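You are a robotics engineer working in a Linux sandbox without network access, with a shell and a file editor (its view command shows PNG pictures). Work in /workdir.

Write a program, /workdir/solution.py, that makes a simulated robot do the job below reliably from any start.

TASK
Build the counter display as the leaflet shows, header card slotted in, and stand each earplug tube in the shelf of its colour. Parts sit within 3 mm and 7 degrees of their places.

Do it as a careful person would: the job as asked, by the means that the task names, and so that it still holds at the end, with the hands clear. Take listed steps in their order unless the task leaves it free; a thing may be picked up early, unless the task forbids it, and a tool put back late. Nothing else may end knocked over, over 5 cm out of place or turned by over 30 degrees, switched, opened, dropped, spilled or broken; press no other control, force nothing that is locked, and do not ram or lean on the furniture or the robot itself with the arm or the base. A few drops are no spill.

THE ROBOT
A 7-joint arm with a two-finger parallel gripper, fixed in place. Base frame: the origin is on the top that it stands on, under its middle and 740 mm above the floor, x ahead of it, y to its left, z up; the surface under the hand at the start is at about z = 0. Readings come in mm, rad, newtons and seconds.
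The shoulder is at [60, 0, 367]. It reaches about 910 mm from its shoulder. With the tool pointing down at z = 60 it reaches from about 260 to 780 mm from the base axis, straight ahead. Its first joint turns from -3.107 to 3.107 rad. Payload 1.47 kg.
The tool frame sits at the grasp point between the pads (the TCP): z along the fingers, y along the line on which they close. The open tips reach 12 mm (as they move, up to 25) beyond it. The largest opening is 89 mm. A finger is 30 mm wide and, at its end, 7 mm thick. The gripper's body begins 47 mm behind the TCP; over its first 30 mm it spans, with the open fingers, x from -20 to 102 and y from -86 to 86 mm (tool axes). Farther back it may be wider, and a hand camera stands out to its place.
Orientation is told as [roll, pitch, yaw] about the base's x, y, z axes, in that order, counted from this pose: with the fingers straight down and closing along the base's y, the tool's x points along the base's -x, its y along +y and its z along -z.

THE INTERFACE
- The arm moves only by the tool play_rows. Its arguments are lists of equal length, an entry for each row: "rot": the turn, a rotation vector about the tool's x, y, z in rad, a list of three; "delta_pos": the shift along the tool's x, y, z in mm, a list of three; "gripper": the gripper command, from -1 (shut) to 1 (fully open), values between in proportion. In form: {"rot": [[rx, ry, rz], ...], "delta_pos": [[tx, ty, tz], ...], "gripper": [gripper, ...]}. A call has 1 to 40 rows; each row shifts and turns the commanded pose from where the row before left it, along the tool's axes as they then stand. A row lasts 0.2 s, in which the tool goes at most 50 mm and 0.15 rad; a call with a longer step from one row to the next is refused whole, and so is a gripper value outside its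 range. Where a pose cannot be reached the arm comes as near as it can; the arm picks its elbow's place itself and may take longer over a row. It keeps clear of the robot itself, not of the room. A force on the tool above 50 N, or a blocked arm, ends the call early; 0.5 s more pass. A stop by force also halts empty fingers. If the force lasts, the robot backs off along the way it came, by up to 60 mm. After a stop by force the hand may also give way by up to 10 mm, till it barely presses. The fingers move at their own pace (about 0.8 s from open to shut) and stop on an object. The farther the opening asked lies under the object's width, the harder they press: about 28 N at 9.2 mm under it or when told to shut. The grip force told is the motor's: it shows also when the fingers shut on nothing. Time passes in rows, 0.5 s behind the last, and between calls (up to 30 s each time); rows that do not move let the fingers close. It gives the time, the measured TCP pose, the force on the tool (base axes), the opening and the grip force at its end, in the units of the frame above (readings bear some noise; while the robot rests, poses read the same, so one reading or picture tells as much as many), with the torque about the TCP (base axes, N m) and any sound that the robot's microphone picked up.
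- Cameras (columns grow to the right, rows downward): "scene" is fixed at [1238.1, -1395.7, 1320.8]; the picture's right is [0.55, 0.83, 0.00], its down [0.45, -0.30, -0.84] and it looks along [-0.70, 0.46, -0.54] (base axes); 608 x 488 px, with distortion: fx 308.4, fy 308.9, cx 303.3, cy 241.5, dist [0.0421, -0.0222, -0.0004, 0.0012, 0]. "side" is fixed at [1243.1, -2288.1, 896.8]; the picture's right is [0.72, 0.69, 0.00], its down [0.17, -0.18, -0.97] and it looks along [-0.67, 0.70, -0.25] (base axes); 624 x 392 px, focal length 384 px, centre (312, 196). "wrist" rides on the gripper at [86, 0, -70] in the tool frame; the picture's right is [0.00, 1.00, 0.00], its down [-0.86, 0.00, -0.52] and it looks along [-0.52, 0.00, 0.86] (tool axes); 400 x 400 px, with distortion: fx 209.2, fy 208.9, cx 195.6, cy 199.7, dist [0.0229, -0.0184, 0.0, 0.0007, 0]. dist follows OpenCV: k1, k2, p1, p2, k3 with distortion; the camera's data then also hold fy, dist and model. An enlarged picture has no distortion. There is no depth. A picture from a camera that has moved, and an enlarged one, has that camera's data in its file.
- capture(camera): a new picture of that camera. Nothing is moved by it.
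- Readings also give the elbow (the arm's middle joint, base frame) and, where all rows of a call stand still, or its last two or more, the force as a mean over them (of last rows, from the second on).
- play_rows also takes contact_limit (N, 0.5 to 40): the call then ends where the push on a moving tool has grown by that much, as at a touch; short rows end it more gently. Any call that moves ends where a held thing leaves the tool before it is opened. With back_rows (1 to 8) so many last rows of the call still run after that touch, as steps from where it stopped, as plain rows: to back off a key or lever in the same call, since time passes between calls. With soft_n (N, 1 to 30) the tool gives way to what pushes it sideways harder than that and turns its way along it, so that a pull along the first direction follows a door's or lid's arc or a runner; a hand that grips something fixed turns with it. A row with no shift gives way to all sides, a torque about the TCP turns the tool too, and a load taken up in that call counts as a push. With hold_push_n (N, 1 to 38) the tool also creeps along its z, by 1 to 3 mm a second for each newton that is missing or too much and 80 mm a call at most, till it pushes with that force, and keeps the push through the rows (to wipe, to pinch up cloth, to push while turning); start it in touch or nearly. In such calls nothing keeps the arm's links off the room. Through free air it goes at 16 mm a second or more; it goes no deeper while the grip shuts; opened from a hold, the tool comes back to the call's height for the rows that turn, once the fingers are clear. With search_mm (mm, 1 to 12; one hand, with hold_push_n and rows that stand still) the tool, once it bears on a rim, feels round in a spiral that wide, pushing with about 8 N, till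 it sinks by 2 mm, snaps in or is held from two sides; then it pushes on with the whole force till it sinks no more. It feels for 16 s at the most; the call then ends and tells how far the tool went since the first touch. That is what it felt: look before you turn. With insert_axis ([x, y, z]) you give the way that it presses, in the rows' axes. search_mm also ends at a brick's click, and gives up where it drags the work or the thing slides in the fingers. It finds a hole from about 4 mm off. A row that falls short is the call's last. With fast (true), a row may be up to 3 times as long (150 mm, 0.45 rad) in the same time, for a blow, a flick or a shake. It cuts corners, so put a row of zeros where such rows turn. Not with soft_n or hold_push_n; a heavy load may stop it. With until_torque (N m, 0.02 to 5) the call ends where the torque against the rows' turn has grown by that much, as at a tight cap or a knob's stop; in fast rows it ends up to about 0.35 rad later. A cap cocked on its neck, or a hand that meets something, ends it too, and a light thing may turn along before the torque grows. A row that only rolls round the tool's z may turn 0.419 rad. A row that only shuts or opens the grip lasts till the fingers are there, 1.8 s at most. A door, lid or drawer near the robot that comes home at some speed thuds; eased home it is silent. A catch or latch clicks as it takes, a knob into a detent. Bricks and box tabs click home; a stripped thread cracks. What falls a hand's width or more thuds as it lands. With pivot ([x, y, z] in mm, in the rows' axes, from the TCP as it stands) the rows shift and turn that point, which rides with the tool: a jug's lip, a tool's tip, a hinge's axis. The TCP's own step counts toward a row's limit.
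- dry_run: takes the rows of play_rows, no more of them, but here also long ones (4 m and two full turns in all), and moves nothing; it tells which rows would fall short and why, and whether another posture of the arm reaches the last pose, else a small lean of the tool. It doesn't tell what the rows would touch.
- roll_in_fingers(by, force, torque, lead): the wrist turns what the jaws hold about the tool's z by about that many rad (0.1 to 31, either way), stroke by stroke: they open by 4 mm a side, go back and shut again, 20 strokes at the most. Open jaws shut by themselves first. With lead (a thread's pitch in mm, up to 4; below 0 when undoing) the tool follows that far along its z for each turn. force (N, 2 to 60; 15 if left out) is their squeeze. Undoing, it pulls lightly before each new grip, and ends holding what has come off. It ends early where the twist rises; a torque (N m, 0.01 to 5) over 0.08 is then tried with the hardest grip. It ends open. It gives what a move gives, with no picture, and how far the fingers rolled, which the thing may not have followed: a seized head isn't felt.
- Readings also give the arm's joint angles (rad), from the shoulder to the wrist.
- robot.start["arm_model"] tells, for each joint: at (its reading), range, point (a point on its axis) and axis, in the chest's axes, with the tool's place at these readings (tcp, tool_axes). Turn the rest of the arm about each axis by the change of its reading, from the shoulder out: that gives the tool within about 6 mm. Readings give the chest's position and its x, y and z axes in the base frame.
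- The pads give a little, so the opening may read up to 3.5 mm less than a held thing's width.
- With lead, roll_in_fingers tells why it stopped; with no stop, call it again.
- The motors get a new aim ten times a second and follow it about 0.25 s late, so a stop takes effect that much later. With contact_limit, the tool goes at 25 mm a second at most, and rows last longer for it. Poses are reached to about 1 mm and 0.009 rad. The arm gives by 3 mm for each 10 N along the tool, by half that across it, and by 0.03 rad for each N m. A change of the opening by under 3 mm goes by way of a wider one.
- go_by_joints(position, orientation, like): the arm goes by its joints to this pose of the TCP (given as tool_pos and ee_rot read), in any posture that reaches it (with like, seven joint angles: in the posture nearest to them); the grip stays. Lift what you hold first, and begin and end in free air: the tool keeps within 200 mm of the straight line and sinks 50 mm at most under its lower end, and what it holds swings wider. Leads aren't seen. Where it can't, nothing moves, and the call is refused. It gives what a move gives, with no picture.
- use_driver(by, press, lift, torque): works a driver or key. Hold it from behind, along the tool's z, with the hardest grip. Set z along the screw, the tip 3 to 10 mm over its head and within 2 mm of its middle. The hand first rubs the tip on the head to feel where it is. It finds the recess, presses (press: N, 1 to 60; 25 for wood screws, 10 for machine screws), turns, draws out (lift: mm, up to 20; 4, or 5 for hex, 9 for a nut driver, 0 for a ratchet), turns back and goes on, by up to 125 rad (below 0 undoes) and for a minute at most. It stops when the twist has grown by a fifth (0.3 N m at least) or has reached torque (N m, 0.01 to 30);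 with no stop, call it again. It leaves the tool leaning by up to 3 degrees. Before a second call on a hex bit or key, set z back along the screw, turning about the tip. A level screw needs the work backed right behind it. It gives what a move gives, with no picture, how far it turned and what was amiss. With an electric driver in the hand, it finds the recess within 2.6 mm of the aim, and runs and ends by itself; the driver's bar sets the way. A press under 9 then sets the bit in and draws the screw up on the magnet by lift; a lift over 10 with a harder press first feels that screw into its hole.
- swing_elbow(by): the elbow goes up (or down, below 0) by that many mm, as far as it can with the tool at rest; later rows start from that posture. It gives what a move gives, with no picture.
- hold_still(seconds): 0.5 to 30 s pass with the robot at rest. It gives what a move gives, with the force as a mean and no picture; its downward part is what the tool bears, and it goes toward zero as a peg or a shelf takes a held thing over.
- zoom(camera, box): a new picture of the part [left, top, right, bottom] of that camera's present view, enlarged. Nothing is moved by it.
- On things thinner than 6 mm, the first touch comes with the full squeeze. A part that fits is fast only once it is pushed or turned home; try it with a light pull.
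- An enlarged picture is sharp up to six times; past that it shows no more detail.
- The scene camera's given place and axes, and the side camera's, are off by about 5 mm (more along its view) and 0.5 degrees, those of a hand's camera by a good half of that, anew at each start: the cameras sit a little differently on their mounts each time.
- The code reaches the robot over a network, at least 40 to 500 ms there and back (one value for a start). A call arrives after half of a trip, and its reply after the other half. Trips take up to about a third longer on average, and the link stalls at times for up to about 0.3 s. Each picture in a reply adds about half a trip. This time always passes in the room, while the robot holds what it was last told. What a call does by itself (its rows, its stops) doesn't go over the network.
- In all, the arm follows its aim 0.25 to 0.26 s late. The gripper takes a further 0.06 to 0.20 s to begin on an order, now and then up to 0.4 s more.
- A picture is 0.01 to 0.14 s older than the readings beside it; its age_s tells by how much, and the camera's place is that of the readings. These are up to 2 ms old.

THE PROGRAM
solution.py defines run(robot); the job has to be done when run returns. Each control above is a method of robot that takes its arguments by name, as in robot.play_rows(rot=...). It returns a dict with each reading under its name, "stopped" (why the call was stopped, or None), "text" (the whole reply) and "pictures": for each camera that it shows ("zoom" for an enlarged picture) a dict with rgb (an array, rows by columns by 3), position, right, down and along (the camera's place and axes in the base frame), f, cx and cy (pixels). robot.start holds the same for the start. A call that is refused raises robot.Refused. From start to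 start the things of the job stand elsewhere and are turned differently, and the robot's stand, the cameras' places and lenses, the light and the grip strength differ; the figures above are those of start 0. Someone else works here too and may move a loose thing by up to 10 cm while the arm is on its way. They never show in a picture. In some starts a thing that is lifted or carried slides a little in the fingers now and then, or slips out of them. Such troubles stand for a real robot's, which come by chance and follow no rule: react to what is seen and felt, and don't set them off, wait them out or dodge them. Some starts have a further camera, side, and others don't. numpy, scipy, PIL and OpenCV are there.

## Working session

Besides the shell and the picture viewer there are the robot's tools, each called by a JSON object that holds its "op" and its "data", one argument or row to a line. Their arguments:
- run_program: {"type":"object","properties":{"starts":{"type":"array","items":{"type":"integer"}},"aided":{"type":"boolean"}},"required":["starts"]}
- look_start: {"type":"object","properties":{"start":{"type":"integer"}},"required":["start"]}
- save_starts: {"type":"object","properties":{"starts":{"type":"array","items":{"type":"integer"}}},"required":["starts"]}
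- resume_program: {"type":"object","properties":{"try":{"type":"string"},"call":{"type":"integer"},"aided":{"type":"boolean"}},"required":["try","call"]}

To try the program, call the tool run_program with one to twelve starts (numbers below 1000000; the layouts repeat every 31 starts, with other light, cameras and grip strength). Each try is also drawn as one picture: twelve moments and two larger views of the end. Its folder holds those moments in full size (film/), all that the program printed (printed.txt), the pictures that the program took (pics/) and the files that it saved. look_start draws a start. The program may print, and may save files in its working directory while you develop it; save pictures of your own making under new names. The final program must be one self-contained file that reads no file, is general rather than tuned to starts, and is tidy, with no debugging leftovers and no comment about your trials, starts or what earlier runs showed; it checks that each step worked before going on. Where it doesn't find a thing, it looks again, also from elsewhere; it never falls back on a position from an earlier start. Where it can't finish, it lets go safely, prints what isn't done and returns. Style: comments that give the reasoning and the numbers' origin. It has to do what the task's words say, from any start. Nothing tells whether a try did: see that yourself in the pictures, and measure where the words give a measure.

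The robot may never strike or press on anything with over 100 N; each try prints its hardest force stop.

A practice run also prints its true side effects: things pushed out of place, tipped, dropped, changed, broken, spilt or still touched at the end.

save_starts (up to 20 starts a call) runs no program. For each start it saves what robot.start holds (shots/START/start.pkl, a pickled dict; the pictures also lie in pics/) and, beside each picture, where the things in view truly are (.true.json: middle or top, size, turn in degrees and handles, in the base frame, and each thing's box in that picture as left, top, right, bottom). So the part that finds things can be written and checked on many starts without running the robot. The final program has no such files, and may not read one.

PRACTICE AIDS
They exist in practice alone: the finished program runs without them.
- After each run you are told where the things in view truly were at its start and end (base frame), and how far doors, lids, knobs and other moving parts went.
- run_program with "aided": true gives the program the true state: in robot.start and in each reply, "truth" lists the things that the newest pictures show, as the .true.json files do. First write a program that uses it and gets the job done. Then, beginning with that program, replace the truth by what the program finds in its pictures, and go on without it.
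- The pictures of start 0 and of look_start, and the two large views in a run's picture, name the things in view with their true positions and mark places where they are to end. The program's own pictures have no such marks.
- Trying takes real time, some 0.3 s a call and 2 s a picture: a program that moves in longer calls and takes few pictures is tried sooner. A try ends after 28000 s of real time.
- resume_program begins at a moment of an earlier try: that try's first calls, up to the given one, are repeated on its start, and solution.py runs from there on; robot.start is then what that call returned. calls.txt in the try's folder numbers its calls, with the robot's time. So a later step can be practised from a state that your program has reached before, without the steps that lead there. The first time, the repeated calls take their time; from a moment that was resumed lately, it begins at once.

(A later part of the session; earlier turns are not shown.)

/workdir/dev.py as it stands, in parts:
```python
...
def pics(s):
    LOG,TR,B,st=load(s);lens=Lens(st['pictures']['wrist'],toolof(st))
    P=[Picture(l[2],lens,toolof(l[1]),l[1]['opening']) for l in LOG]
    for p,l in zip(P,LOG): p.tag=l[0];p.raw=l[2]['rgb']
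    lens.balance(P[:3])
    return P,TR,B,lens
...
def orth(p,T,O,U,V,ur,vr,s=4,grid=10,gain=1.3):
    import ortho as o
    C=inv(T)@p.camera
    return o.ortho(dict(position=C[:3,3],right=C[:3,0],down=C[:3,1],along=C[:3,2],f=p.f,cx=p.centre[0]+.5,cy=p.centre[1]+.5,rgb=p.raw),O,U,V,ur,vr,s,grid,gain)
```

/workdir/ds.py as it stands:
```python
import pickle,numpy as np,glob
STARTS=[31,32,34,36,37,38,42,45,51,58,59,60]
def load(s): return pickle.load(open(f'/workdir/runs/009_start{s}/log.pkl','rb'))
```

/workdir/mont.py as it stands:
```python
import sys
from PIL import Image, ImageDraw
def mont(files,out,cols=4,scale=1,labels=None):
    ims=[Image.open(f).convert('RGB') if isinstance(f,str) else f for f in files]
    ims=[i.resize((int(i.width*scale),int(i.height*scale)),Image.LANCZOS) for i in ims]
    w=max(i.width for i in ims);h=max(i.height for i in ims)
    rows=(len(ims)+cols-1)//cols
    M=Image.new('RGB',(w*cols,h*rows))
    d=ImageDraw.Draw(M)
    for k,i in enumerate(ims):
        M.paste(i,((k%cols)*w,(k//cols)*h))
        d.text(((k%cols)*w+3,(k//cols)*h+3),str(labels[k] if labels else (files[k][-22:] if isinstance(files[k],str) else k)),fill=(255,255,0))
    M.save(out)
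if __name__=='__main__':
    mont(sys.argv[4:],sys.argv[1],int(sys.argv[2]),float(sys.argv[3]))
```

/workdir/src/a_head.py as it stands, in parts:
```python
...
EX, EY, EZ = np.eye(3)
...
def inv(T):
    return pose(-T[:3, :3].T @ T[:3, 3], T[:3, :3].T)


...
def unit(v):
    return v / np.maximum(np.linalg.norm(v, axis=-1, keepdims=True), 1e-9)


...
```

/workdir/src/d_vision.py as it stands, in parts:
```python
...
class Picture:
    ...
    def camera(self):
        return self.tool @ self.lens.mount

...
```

View /workdir/v/a.png

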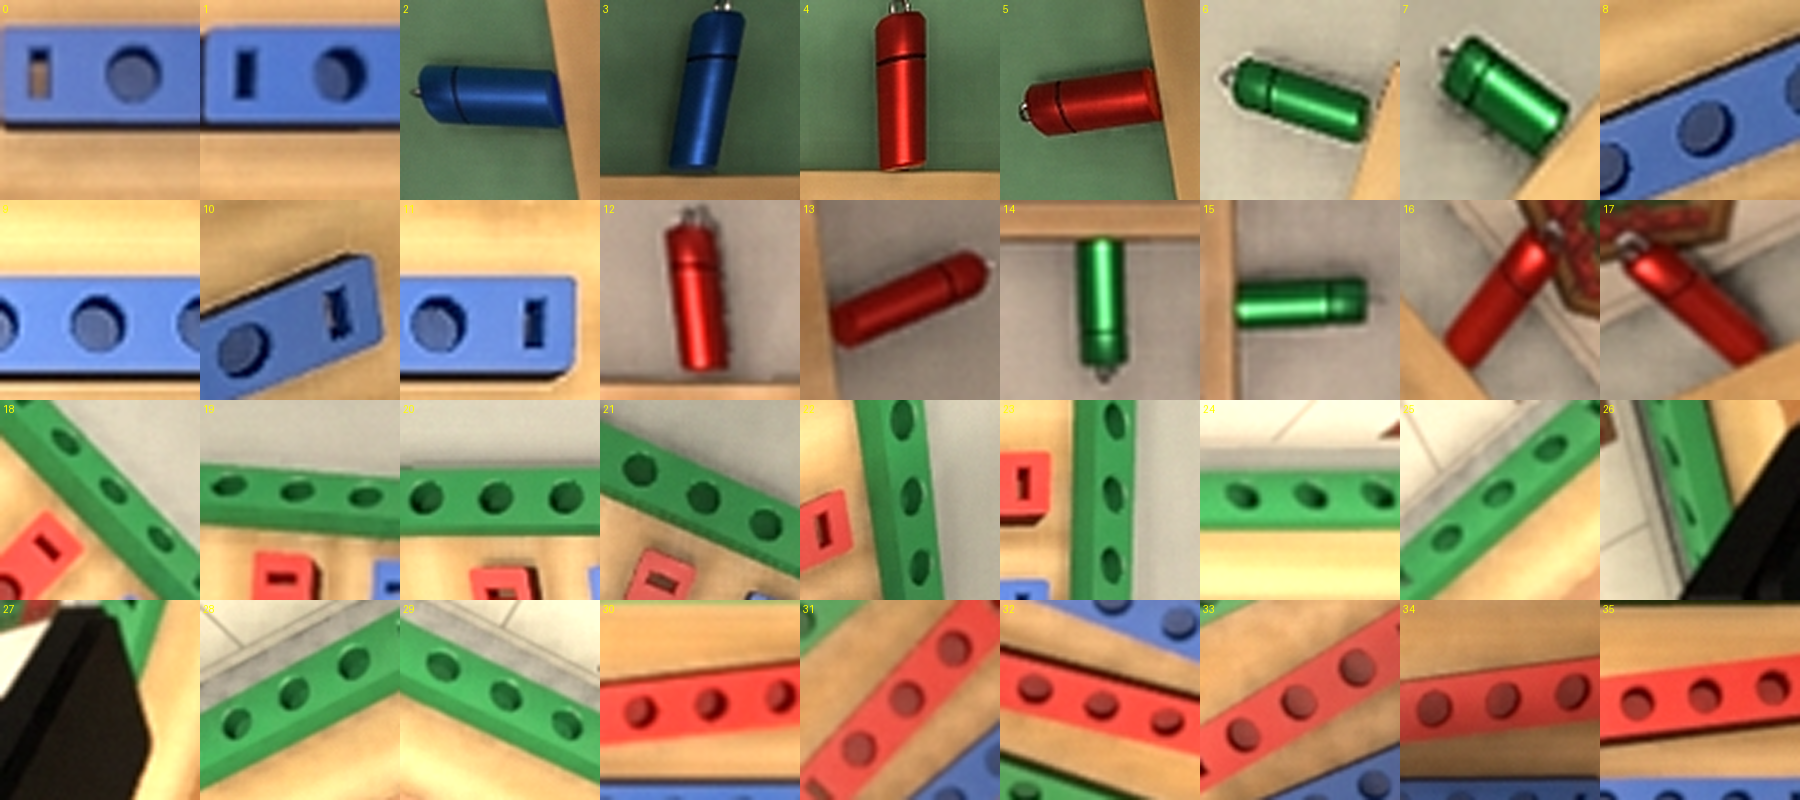

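```bash
cd /workdir && cat > /tmp/a.py <<'E'
import sys;sys.path.insert(0,'/workdir')
from dev import *
D=pickle.load(open('/tmp/det.pkl','rb'))
ims=[]
for s in (31,34,38,58):
    P,TR,B,lens=pics(s);lens.mount=D[s][0]
    for k,c,T in D[s][3]:
        if k=='Tube' and T[2,2]<.3 and T[2,3]>6 and T[2,3]<12:
            for p in sorted(P,key=lambda p:np.linalg.norm(p.camera[:2,3]-T[:2,3]))[:2]:
                a=unit(T[:3,2]*[1,1,0]);print((inv(T)@p.camera)[:3,3])
                ims.append(orth(p,np.eye(4),[*T[:2,3],9],a,np.cross(EZ,a),(-40,40),(-20,20),s=5.5,gain=1.7))
L=pickle.load(open('runs/005_start3/log.pkl','rb'));print(len(L),[l[0] for l in L])
mont(ims[:8],'v/a.png',4)
E
python3 /tmp/a.py
```

```text
[-258.64 -288.7    22.41]
[-347.17 -358.59   85.79]
[305.39 394.9   26.64]
[222.28 318.41  16.44]
[  41.03 -385.92  -97.34]
[-145.03 -403.54  -80.42]
[281.32 286.86  45.8 ]
[ 70.69 398.83  37.39]
[ 375.99 -109.29   -1.52]
[ 290.03 -277.59    3.44]
[ 381.6  -107.55  -80.13]
[395.88  82.94 -75.19]
18 [{'stopped': None, 'text': "t: 27.4\ntool_pos: [700.4, 0.2, 400.0]\nee_rot: [0.004, 0.0, 1.881]\nforce: [-0.4, 0.6, -0.5]\nmean force: [0.15, -0.07, 0.19]\nmoment: [0.01, 0.04, -0.02]\nopening: 88.9\nfinger_force: 0.1\njoint angles: [0.03, 0.677, -0.058, 0.873, 0.035, 1.595, 1.246]\nelbow: [282.3, 3.6, 563.6]\njoints allow a turn about the tool's z of: [1.92, -4.538]\nchest position: [-0.0, -0.0, 367.0]\nchest axes: [[1.0, 0.0, 0.0], [0.0, 1.0, 0.0], [0.0, 0.0, 1.0]]", 't': 27.4, 'tool_pos': [700.4, 0.2, 400.0], 'ee_rot': [0.004, 0.0, 1.881], 'force': [-0.4, 0.6, -0.5], 'mean force': [0.15, -0.07, 0.19], 'moment': [0.01, 0.04, -0.02], 'opening': 88.9, 'finger_force': 0.1, 'joint angles': [0.03, 0.677, -0.058, 0.873, 0.035, 1.595, 1.246], 'elbow': [282.3, 3.6, 563.6], "joints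 allow a turn about the tool's z of": [1.92, -4.538], 'chest position': [-0.0, -0.0, 367.0], 'chest axes': [[1.0, 0.0, 0.0], [0.0, 1.0, 0.0], [0.0, 0.0, 1.0]], 'pictures': None}, {'stopped': None, 'text': "t: 30.0\ntool_pos: [700.4, 0.2, 400.0]\nee_rot: [0.004, 0.0, 1.881]\nforce: [-0.2, -0.8, 0.2]\nmean force: [0.16, 0.1, -0.07]\nmoment: [0.0, 0.01, 0.01]\nopening: 27.2\nfinger_force: 0.0\njoint angles: [0.03, 0.677, -0.058, 0.874, 0.035, 1.595, 1.246]\nelbow: [282.3, 3.6, 563.6]\njoints allow a turn about the tool's z of: [1.92, -4.538]\nchest position: [-0.0, -0.0, 367.0]\nchest axes: [[1.0, 0.0, 0.0], [0.0, 1.0, 0.0], [0.0, 0.0, 1.0]]", 't': 30.0, 'tool_pos': [700.4, 0.2, 400.0], 'ee_rot': [0.004, 0.0, 1.881], 'force': [-0.2, -0.8, 0.2], 'mean force': [0.16, 0.1, -0.07], 'moment': [0.0, 0.01, 0.01], 'opening': 27.2, 'finger_force': 0.0, 'joint angles': [0.03, 0.677, -0.058, 0.874, 0.035, 1.595, 1.246], 'elbow': [282.3, 3.6, 563.6], "joints allow a turn about the tool's z of": [1.92, -4.538], 'chest position': [-0.0, -0.0, 367.0], 'chest axes': [[1.0, 0.0, 0.0], [0.0, 1.0, 0.0], [0.0, 0.0, 1.0]], 'pictures': None}, {'stopped': None, 'text': "t: 32.4\ntool_pos: [700.4, 0.2, 399.9]\nee_rot: [0.004, 0.0, 1.881]\nforce: [0.4, 0.9, -0.5]\nmean force: [-0.11, 0.12, -0.02]\nmoment: [0.0, 0.0, 0.01]\nopening: 0.0\nfinger_force: 21.1\njoint angles: [0.03, 0.677, -0.058, 0.874, 0.035, 1.595, 1.246]\nelbow: [282.3, 3.6, 563.6]\njoints allow a turn about the tool's z of: [1.92, -4.538]\nchest position: [-0.0, -0.0, 367.0]\nchest axes: [[1.0, 0.0, 0.0], [0.0, 1.0, 0.0], [0.0, 0.0, 1.0]]", 't': 32.4, 'tool_pos': [700.4, 0.2, 399.9], 'ee_rot': [0.004, 0.0, 1.881], 'force': [0.4, 0.9, -0.5], 'mean force': [-0.11, 0.12, -0.02], 'moment': [0.0, 0.0, 0.01], 'opening': 0.0, 'finger_force':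 21.1, 'joint angles': [0.03, 0.677, -0.058, 0.874, 0.035, 1.595, 1.246], 'elbow': [282.3, 3.6, 563.6], "joints allow a turn about the tool's z of": [1.92, -4.538], 'chest position': [-0.0, -0.0, 367.0], 'chest axes': [[1.0, 0.0, 0.0], [0.0, 1.0, 0.0], [0.0, 0.0, 1.0]], 'pictures': None}, {'stopped': None, 'text': "t: 37.9\ntool_pos: [699.9, -0.1, 399.7]\nee_rot: [0.003, 0.0, -2.829]\nforce: [-0.2, -0.3, -0.1]\nmean force: [0.01, 0.06, 0.04]\nmoment: [-0.03, -0.01, 0.0]\nopening: 88.6\nfinger_force: 0.1\njoint angles: [-0.009, 0.667, 0.019, 0.892, -0.016, 1.583, -0.305]\nelbow: [284.6, 0.7, 564.6]\njoints allow a turn about the tool's z of: [3.491, -2.793]\nchest position: [-0.0, -0.0, 367.0]\nchest axes: [[1.0, 0.0, 0.0], [0.0, 1.0, 0.0], [0.0, 0.0, 1.0]]", 't': 37.9, 'tool_pos': [699.9, -0.1, 399.7], 'ee_rot': [0.003, 0.0, -2.829], 'force': [-0.2, -0.3, -0.1], 'mean force': [0.01, 0.06, 0.04], 'moment': [-0.03, -0.01, 0.0], 'opening': 88.6, 'finger_force': 0.1, 'joint angles': [-0.009, 0.667, 0.019, 0.892, -0.016, 1.583, -0.305], 'elbow': [284.6, 0.7, 564.6], "joints allow a turn about the tool's z of": [3.491, -2.793], 'chest position': [-0.0, -0.0, 367.0], 'chest axes': [[1.0, 0.0, 0.0], [0.0, 1.0, 0.0], [0.0, 0.0, 1.0]], 'pictures': None}, {'stopped': None, 'text': "t: 40.7\ntool_pos: [699.9, -0.0, 399.7]\nee_rot: [0.003, 0.0, -2.829]\nforce: [0.2, 0.4, -0.2]\nmean force: [-0.06, -0.08, -0.1]\nmoment: [-0.01, -0.03, 0.0]\nopening: 26.0\nfinger_force: 0.1\njoint angles: [-0.009, 0.667, 0.019, 0.892, -0.016, 1.583, -0.305]\nelbow: [284.6, 0.7, 564.6]\njoints allow a turn about the tool's z of: [3.491, -2.793]\nchest position: [-0.0, -0.0, 367.0]\nchest axes: [[1.0, 0.0, 0.0], [0.0, 1.0, 0.0], [0.0, 0.0, 1.0]]", 't': 40.7, 'tool_pos': [699.9, -0.0, 399.7], 'ee_rot': [0.003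, 0.0, -2.829], 'force': [0.2, 0.4, -0.2], 'mean force': [-0.06, -0.08, -0.1], 'moment': [-0.01, -0.03, 0.0], 'opening': 26.0, 'finger_force': 0.1, 'joint angles': [-0.009, 0.667, 0.019, 0.892, -0.016, 1.583, -0.305], 'elbow': [284.6, 0.7, 564.6], "joints allow a turn about the tool's z of": [3.491, -2.793], 'chest position': [-0.0, -0.0, 367.0], 'chest axes': [[1.0, 0.0, 0.0], [0.0, 1.0, 0.0], [0.0, 0.0, 1.0]], 'pictures': None}, {'stopped': None, 'text': "t: 43.2\ntool_pos: [699.9, -0.0, 399.7]\nee_rot: [0.003, 0.0, -2.829]\nforce: [0.3, 0.1, -0.8]\nmean force: [-0.05, -0.04, -0.1]\nmoment: [-0.04, -0.03, -0.03]\nopening: 0.1\nfinger_force: 21.8\njoint angles: [-0.009, 0.667, 0.019, 0.892, -0.016, 1.583, -0.305]\nelbow: [284.6, 0.7, 564.6]\njoints allow a turn about the tool's z of: [3.491, -2.793]\nchest position: [-0.0, -0.0, 367.0]\nchest axes: [[1.0, 0.0, 0.0], [0.0, 1.0, 0.0], [0.0, 0.0, 1.0]]", 't': 43.2, 'tool_pos': [699.9, -0.0, 399.7], 'ee_rot': [0.003, 0.0, -2.829], 'force': [0.3, 0.1, -0.8], 'mean force': [-0.05, -0.04, -0.1], 'moment': [-0.04, -0.03, -0.03], 'opening': 0.1, 'finger_force': 21.8, 'joint angles': [-0.009, 0.667, 0.019, 0.892, -0.016, 1.583, -0.305], 'elbow': [284.6, 0.7, 564.6], "joints allow a turn about the tool's z of": [3.491, -2.793], 'chest position': [-0.0, -0.0, 367.0], 'chest axes': [[1.0, 0.0, 0.0], [0.0, 1.0, 0.0], [0.0, 0.0, 1.0]], 'pictures': None}, {'stopped': None, 'text': "t: 49.8\ntool_pos: [449.9, 183.1, 91.1]\nee_rot: [-0.005, -0.602, -3.14]\nforce: [-0.5, 0.5, 0.3]\nmoment: [-0.04, -0.01, 0.02]\nopening: 88.7\nfinger_force: 0.3\njoint angles: [0.335, 0.686, 0.005, 1.799, 0.202, 1.236, 0.218]\nelbow: [273.0, 75.4, 560.9]\njoints allow a turn about the tool's z of: [3.316, -4.014]\nchest position: [-0.0, -0.0, 367.0]\nchest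 axes: [[1.0, 0.0, 0.0], [0.0, 1.0, 0.0], [0.0, 0.0, 1.0]]", 't': 49.8, 'tool_pos': [449.9, 183.1, 91.1], 'ee_rot': [-0.005, -0.602, -3.14], 'force': [-0.5, 0.5, 0.3], 'moment': [-0.04, -0.01, 0.02], 'opening': 88.7, 'finger_force': 0.3, 'joint angles': [0.335, 0.686, 0.005, 1.799, 0.202, 1.236, 0.218], 'elbow': [273.0, 75.4, 560.9], "joints allow a turn about the tool's z of": [3.316, -4.014], 'chest position': [-0.0, -0.0, 367.0], 'chest axes': [[1.0, 0.0, 0.0], [0.0, 1.0, 0.0], [0.0, 0.0, 1.0]], 'pictures': None}, {'stopped': None, 'text': "t: 49.8\ntool_pos: [449.9, 183.1, 91.1]\nee_rot: [-0.005, -0.602, -3.14]\nforce: [-0.5, 0.5, 0.3]\nmoment: [-0.04, -0.01, 0.02]\nopening: 88.7\nfinger_force: 0.3\njoint angles: [0.335, 0.686, 0.005, 1.799, 0.202, 1.236, 0.218]\nelbow: [273.0, 75.4, 560.9]\njoints allow a turn about the tool's z of: [3.316, -4.014]\nchest position: [-0.0, -0.0, 367.0]\nchest axes: [[1.0, 0.0, 0.0], [0.0, 1.0, 0.0], [0.0, 0.0, 1.0]]", 't': 49.8, 'tool_pos': [449.9, 183.1, 91.1], 'ee_rot': [-0.005, -0.602, -3.14], 'force': [-0.5, 0.5, 0.3], 'moment': [-0.04, -0.01, 0.02], 'opening': 88.7, 'finger_force': 0.3, 'joint angles': [0.335, 0.686, 0.005, 1.799, 0.202, 1.236, 0.218], 'elbow': [273.0, 75.4, 560.9], "joints allow a turn about the tool's z of": [3.316, -4.014], 'chest position': [-0.0, -0.0, 367.0], 'chest axes': [[1.0, 0.0, 0.0], [0.0, 1.0, 0.0], [0.0, 0.0, 1.0]], 'pictures': None}, {'stopped': None, 'text': "t: 49.8\ntool_pos: [449.9, 183.1, 91.1]\nee_rot: [-0.005, -0.602, -3.14]\nforce: [-0.5, 0.5, 0.3]\nmoment: [-0.04, -0.01, 0.02]\nopening: 88.7\nfinger_force: 0.3\njoint angles: [0.335, 0.686, 0.005, 1.799, 0.202, 1.236, 0.218]\nelbow: [273.0, 75.4, 560.9]\njoints allow a turn about the tool's z of: [3.316, -4.014]\nchest position: [-0.0, -0.0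, 367.0]\nchest axes: [[1.0, 0.0, 0.0], [0.0, 1.0, 0.0], [0.0, 0.0, 1.0]]", 't': 49.8, 'tool_pos': [449.9, 183.1, 91.1], 'ee_rot': [-0.005, -0.602, -3.14], 'force': [-0.5, 0.5, 0.3], 'moment': [-0.04, -0.01, 0.02], 'opening': 88.7, 'finger_force': 0.3, 'joint angles': [0.335, 0.686, 0.005, 1.799, 0.202, 1.236, 0.218], 'elbow': [273.0, 75.4, 560.9], "joints allow a turn about the tool's z of": [3.316, -4.014], 'chest position': [-0.0, -0.0, 367.0], 'chest axes': [[1.0, 0.0, 0.0], [0.0, 1.0, 0.0], [0.0, 0.0, 1.0]], 'pictures': None}, {'stopped': None, 'text': "t: 49.8\ntool_pos: [449.9, 183.1, 91.1]\nee_rot: [-0.005, -0.602, -3.14]\nforce: [-0.5, 0.5, 0.3]\nmoment: [-0.04, -0.01, 0.02]\nopening: 88.7\nfinger_force: 0.3\njoint angles: [0.335, 0.686, 0.005, 1.799, 0.202, 1.236, 0.218]\nelbow: [273.0, 75.4, 560.9]\njoints allow a turn about the tool's z of: [3.316, -4.014]\nchest position: [-0.0, -0.0, 367.0]\nchest axes: [[1.0, 0.0, 0.0], [0.0, 1.0, 0.0], [0.0, 0.0, 1.0]]", 't': 49.8, 'tool_pos': [449.9, 183.1, 91.1], 'ee_rot': [-0.005, -0.602, -3.14], 'force': [-0.5, 0.5, 0.3], 'moment': [-0.04, -0.01, 0.02], 'opening': 88.7, 'finger_force': 0.3, 'joint angles': [0.335, 0.686, 0.005, 1.799, 0.202, 1.236, 0.218], 'elbow': [273.0, 75.4, 560.9], "joints allow a turn about the tool's z of": [3.316, -4.014], 'chest position': [-0.0, -0.0, 367.0], 'chest axes': [[1.0, 0.0, 0.0], [0.0, 1.0, 0.0], [0.0, 0.0, 1.0]], 'pictures': None}, {'stopped': None, 'text': 't: 55.5\ntool_pos: [280.0, 210.2, 230.1]\nee_rot: [-0.006, -0.398, 1.574]\nforce: [0.1, -0.3, 0.5]\nmoment: [0.0, 0.0, 0.04]\nopening: 88.7\nfinger_force: 0.0\njoint angles: [0.609, -0.593, 0.009, 2.948, 0.576, 0.625, 1.74]\nelbow: [-41.2, -68.4, 638.4]\nchest position: [-0.0, -0.0, 367.0]\nchest axes: [[1.0, 0.0, 0.0], [0.0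, 1.0, 0.0], [0.0, 0.0, 1.0]]', 't': 55.5, 'tool_pos': [280.0, 210.2, 230.1], 'ee_rot': [-0.006, -0.398, 1.574], 'force': [0.1, -0.3, 0.5], 'moment': [0.0, 0.0, 0.04], 'opening': 88.7, 'finger_force': 0.0, 'joint angles': [0.609, -0.593, 0.009, 2.948, 0.576, 0.625, 1.74], 'elbow': [-41.2, -68.4, 638.4], 'chest position': [-0.0, -0.0, 367.0], 'chest axes': [[1.0, 0.0, 0.0], [0.0, 1.0, 0.0], [0.0, 0.0, 1.0]], 'pictures': None}, {'stopped': None, 'text': 't: 55.5\ntool_pos: [280.0, 210.2, 230.1]\nee_rot: [-0.006, -0.398, 1.574]\nforce: [0.1, -0.3, 0.5]\nmoment: [0.0, 0.0, 0.04]\nopening: 88.7\nfinger_force: 0.0\njoint angles: [0.609, -0.593, 0.009, 2.948, 0.576, 0.625, 1.74]\nelbow: [-41.2, -68.4, 638.4]\nchest position: [-0.0, -0.0, 367.0]\nchest axes: [[1.0, 0.0, 0.0], [0.0, 1.0, 0.0], [0.0, 0.0, 1.0]]', 't': 55.5, 'tool_pos': [280.0, 210.2, 230.1], 'ee_rot': [-0.006, -0.398, 1.574], 'force': [0.1, -0.3, 0.5], 'moment': [0.0, 0.0, 0.04], 'opening': 88.7, 'finger_force': 0.0, 'joint angles': [0.609, -0.593, 0.009, 2.948, 0.576, 0.625, 1.74], 'elbow': [-41.2, -68.4, 638.4], 'chest position': [-0.0, -0.0, 367.0], 'chest axes': [[1.0, 0.0, 0.0], [0.0, 1.0, 0.0], [0.0, 0.0, 1.0]], 'pictures': None}, {'stopped': None, 'text': 't: 58.9\ntool_pos: [219.8, 50.0, 249.3]\nee_rot: [0.0, -0.003, -3.142]\nforce: [-0.1, -0.4, -0.1]\nmoment: [-0.02, 0.03, 0.05]\nopening: 88.7\nfinger_force: 0.1\njoint angles: [0.307, -1.229, -0.005, 3.075, -0.003, 1.299, 0.305]\nelbow: [-186.8, -74.7, 511.1]\nchest position: [-0.0, -0.0, 367.0]\nchest axes: [[1.0, 0.0, 0.0], [0.0, 1.0, 0.0], [0.0, 0.0, 1.0]]', 't': 58.9, 'tool_pos': [219.8, 50.0, 249.3], 'ee_rot': [0.0, -0.003, -3.142], 'force': [-0.1, -0.4, -0.1], 'moment': [-0.02, 0.03, 0.05], 'opening': 88.7, 'finger_force': 0.1, 'joint angles': [0.307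, -1.229, -0.005, 3.075, -0.003, 1.299, 0.305], 'elbow': [-186.8, -74.7, 511.1], 'chest position': [-0.0, -0.0, 367.0], 'chest axes': [[1.0, 0.0, 0.0], [0.0, 1.0, 0.0], [0.0, 0.0, 1.0]], 'pictures': None}, {'stopped': None, 'text': 't: 61.8\ntool_pos: [520.2, 180.6, 200.4]\nee_rot: [0.003, 0.297, -3.142]\nforce: [0.5, 1.0, 0.3]\nmoment: [0.0, 0.02, -0.02]\nopening: 88.7\nfinger_force: 0.2\njoint angles: [0.358, 0.14, 0.028, 2.37, -0.325, 0.375, 0.672]\nelbow: [144.4, 32.3, 650.4]\nchest position: [-0.0, -0.0, 367.0]\nchest axes: [[1.0, 0.0, 0.0], [0.0, 1.0, 0.0], [0.0, 0.0, 1.0]]', 't': 61.8, 'tool_pos': [520.2, 180.6, 200.4], 'ee_rot': [0.003, 0.297, -3.142], 'force': [0.5, 1.0, 0.3], 'moment': [0.0, 0.02, -0.02], 'opening': 88.7, 'finger_force': 0.2, 'joint angles': [0.358, 0.14, 0.028, 2.37, -0.325, 0.375, 0.672], 'elbow': [144.4, 32.3, 650.4], 'chest position': [-0.0, -0.0, 367.0], 'chest axes': [[1.0, 0.0, 0.0], [0.0, 1.0, 0.0], [0.0, 0.0, 1.0]], 'pictures': None}, {'stopped': None, 'text': 't: 61.8\ntool_pos: [520.2, 180.6, 200.4]\nee_rot: [0.003, 0.297, -3.142]\nforce: [0.5, 1.0, 0.3]\nmoment: [0.0, 0.02, -0.02]\nopening: 88.7\nfinger_force: 0.2\njoint angles: [0.358, 0.14, 0.028, 2.37, -0.325, 0.375, 0.672]\nelbow: [144.4, 32.3, 650.4]\nchest position: [-0.0, -0.0, 367.0]\nchest axes: [[1.0, 0.0, 0.0], [0.0, 1.0, 0.0], [0.0, 0.0, 1.0]]', 't': 61.8, 'tool_pos': [520.2, 180.6, 200.4], 'ee_rot': [0.003, 0.297, -3.142], 'force': [0.5, 1.0, 0.3], 'moment': [0.0, 0.02, -0.02], 'opening': 88.7, 'finger_force': 0.2, 'joint angles': [0.358, 0.14, 0.028, 2.37, -0.325, 0.375, 0.672], 'elbow': [144.4, 32.3, 650.4], 'chest position': [-0.0, -0.0, 367.0], 'chest axes': [[1.0, 0.0, 0.0], [0.0, 1.0, 0.0], [0.0, 0.0, 1.0]], 'pictures': None}, {'stopped': None, 'text': 't: 64.1\ntool_pos: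 [670.0, 140.0, 149.9]\nee_rot: [0.002, 0.298, 3.14]\nforce: [0.4, -0.1, -0.3]\nmoment: [0.02, -0.01, 0.01]\nopening: 88.7\nfinger_force: 0.0\njoint angles: [0.234, 0.59, 0.0, 1.868, -0.178, 0.4, 0.387]\nelbow: [259.8, 48.6, 583.7]\nchest position: [-0.0, -0.0, 367.0]\nchest axes: [[1.0, -0.0001, 0.0], [0.0001, 1.0, 0.0], [0.0, 0.0, 1.0]]', 't': 64.1, 'tool_pos': [670.0, 140.0, 149.9], 'ee_rot': [0.002, 0.298, 3.14], 'force': [0.4, -0.1, -0.3], 'moment': [0.02, -0.01, 0.01], 'opening': 88.7, 'finger_force': 0.0, 'joint angles': [0.234, 0.59, 0.0, 1.868, -0.178, 0.4, 0.387], 'elbow': [259.8, 48.6, 583.7], 'chest position': [-0.0, -0.0, 367.0], 'chest axes': [[1.0, -0.0001, 0.0], [0.0001, 1.0, 0.0], [0.0, 0.0, 1.0]], 'pictures': None}, {'stopped': None, 'text': 't: 64.1\ntool_pos: [670.0, 140.0, 149.9]\nee_rot: [0.002, 0.298, 3.14]\nforce: [0.4, -0.1, -0.3]\nmoment: [0.02, -0.01, 0.01]\nopening: 88.7\nfinger_force: 0.0\njoint angles: [0.234, 0.59, 0.0, 1.868, -0.178, 0.4, 0.387]\nelbow: [259.8, 48.6, 583.7]\nchest position: [-0.0, -0.0, 367.0]\nchest axes: [[1.0, -0.0001, 0.0], [0.0001, 1.0, 0.0], [0.0, 0.0, 1.0]]', 't': 64.1, 'tool_pos': [670.0, 140.0, 149.9], 'ee_rot': [0.002, 0.298, 3.14], 'force': [0.4, -0.1, -0.3], 'moment': [0.02, -0.01, 0.01], 'opening': 88.7, 'finger_force': 0.0, 'joint angles': [0.234, 0.59, 0.0, 1.868, -0.178, 0.4, 0.387], 'elbow': [259.8, 48.6, 583.7], 'chest position': [-0.0, -0.0, 367.0], 'chest axes': [[1.0, -0.0001, 0.0], [0.0001, 1.0, 0.0], [0.0, 0.0, 1.0]], 'pictures': None}, {'stopped': None, 'text': 't: 67.8\ntool_pos: [434.7, 11.6, 149.6]\nee_rot: [-0.005, 0.299, 1.567]\nforce: [1.0, -1.0, 0.0]\nmoment: [-0.04, 0.02, 0.02]\nopening: 88.7\nfinger_force: 0.1\njoint angles: [0.197, 0.077, -0.054, 2.541, -0.511, 0.628, 2.149]\nelbow: [134.2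, 11.0, 655.0]\nchest position: [-0.0, -0.0, 367.0]\nchest axes: [[1.0, 0.0, 0.0], [0.0, 1.0, 0.0], [0.0, 0.0, 1.0]]', 't': 67.8, 'tool_pos': [434.7, 11.6, 149.6], 'ee_rot': [-0.005, 0.299, 1.567], 'force': [1.0, -1.0, 0.0], 'moment': [-0.04, 0.02, 0.02], 'opening': 88.7, 'finger_force': 0.1, 'joint angles': [0.197, 0.077, -0.054, 2.541, -0.511, 0.628, 2.149], 'elbow': [134.2, 11.0, 655.0], 'chest position': [-0.0, -0.0, 367.0], 'chest axes': [[1.0, 0.0, 0.0], [0.0, 1.0, 0.0], [0.0, 0.0, 1.0]], 'pictures': None}]
```

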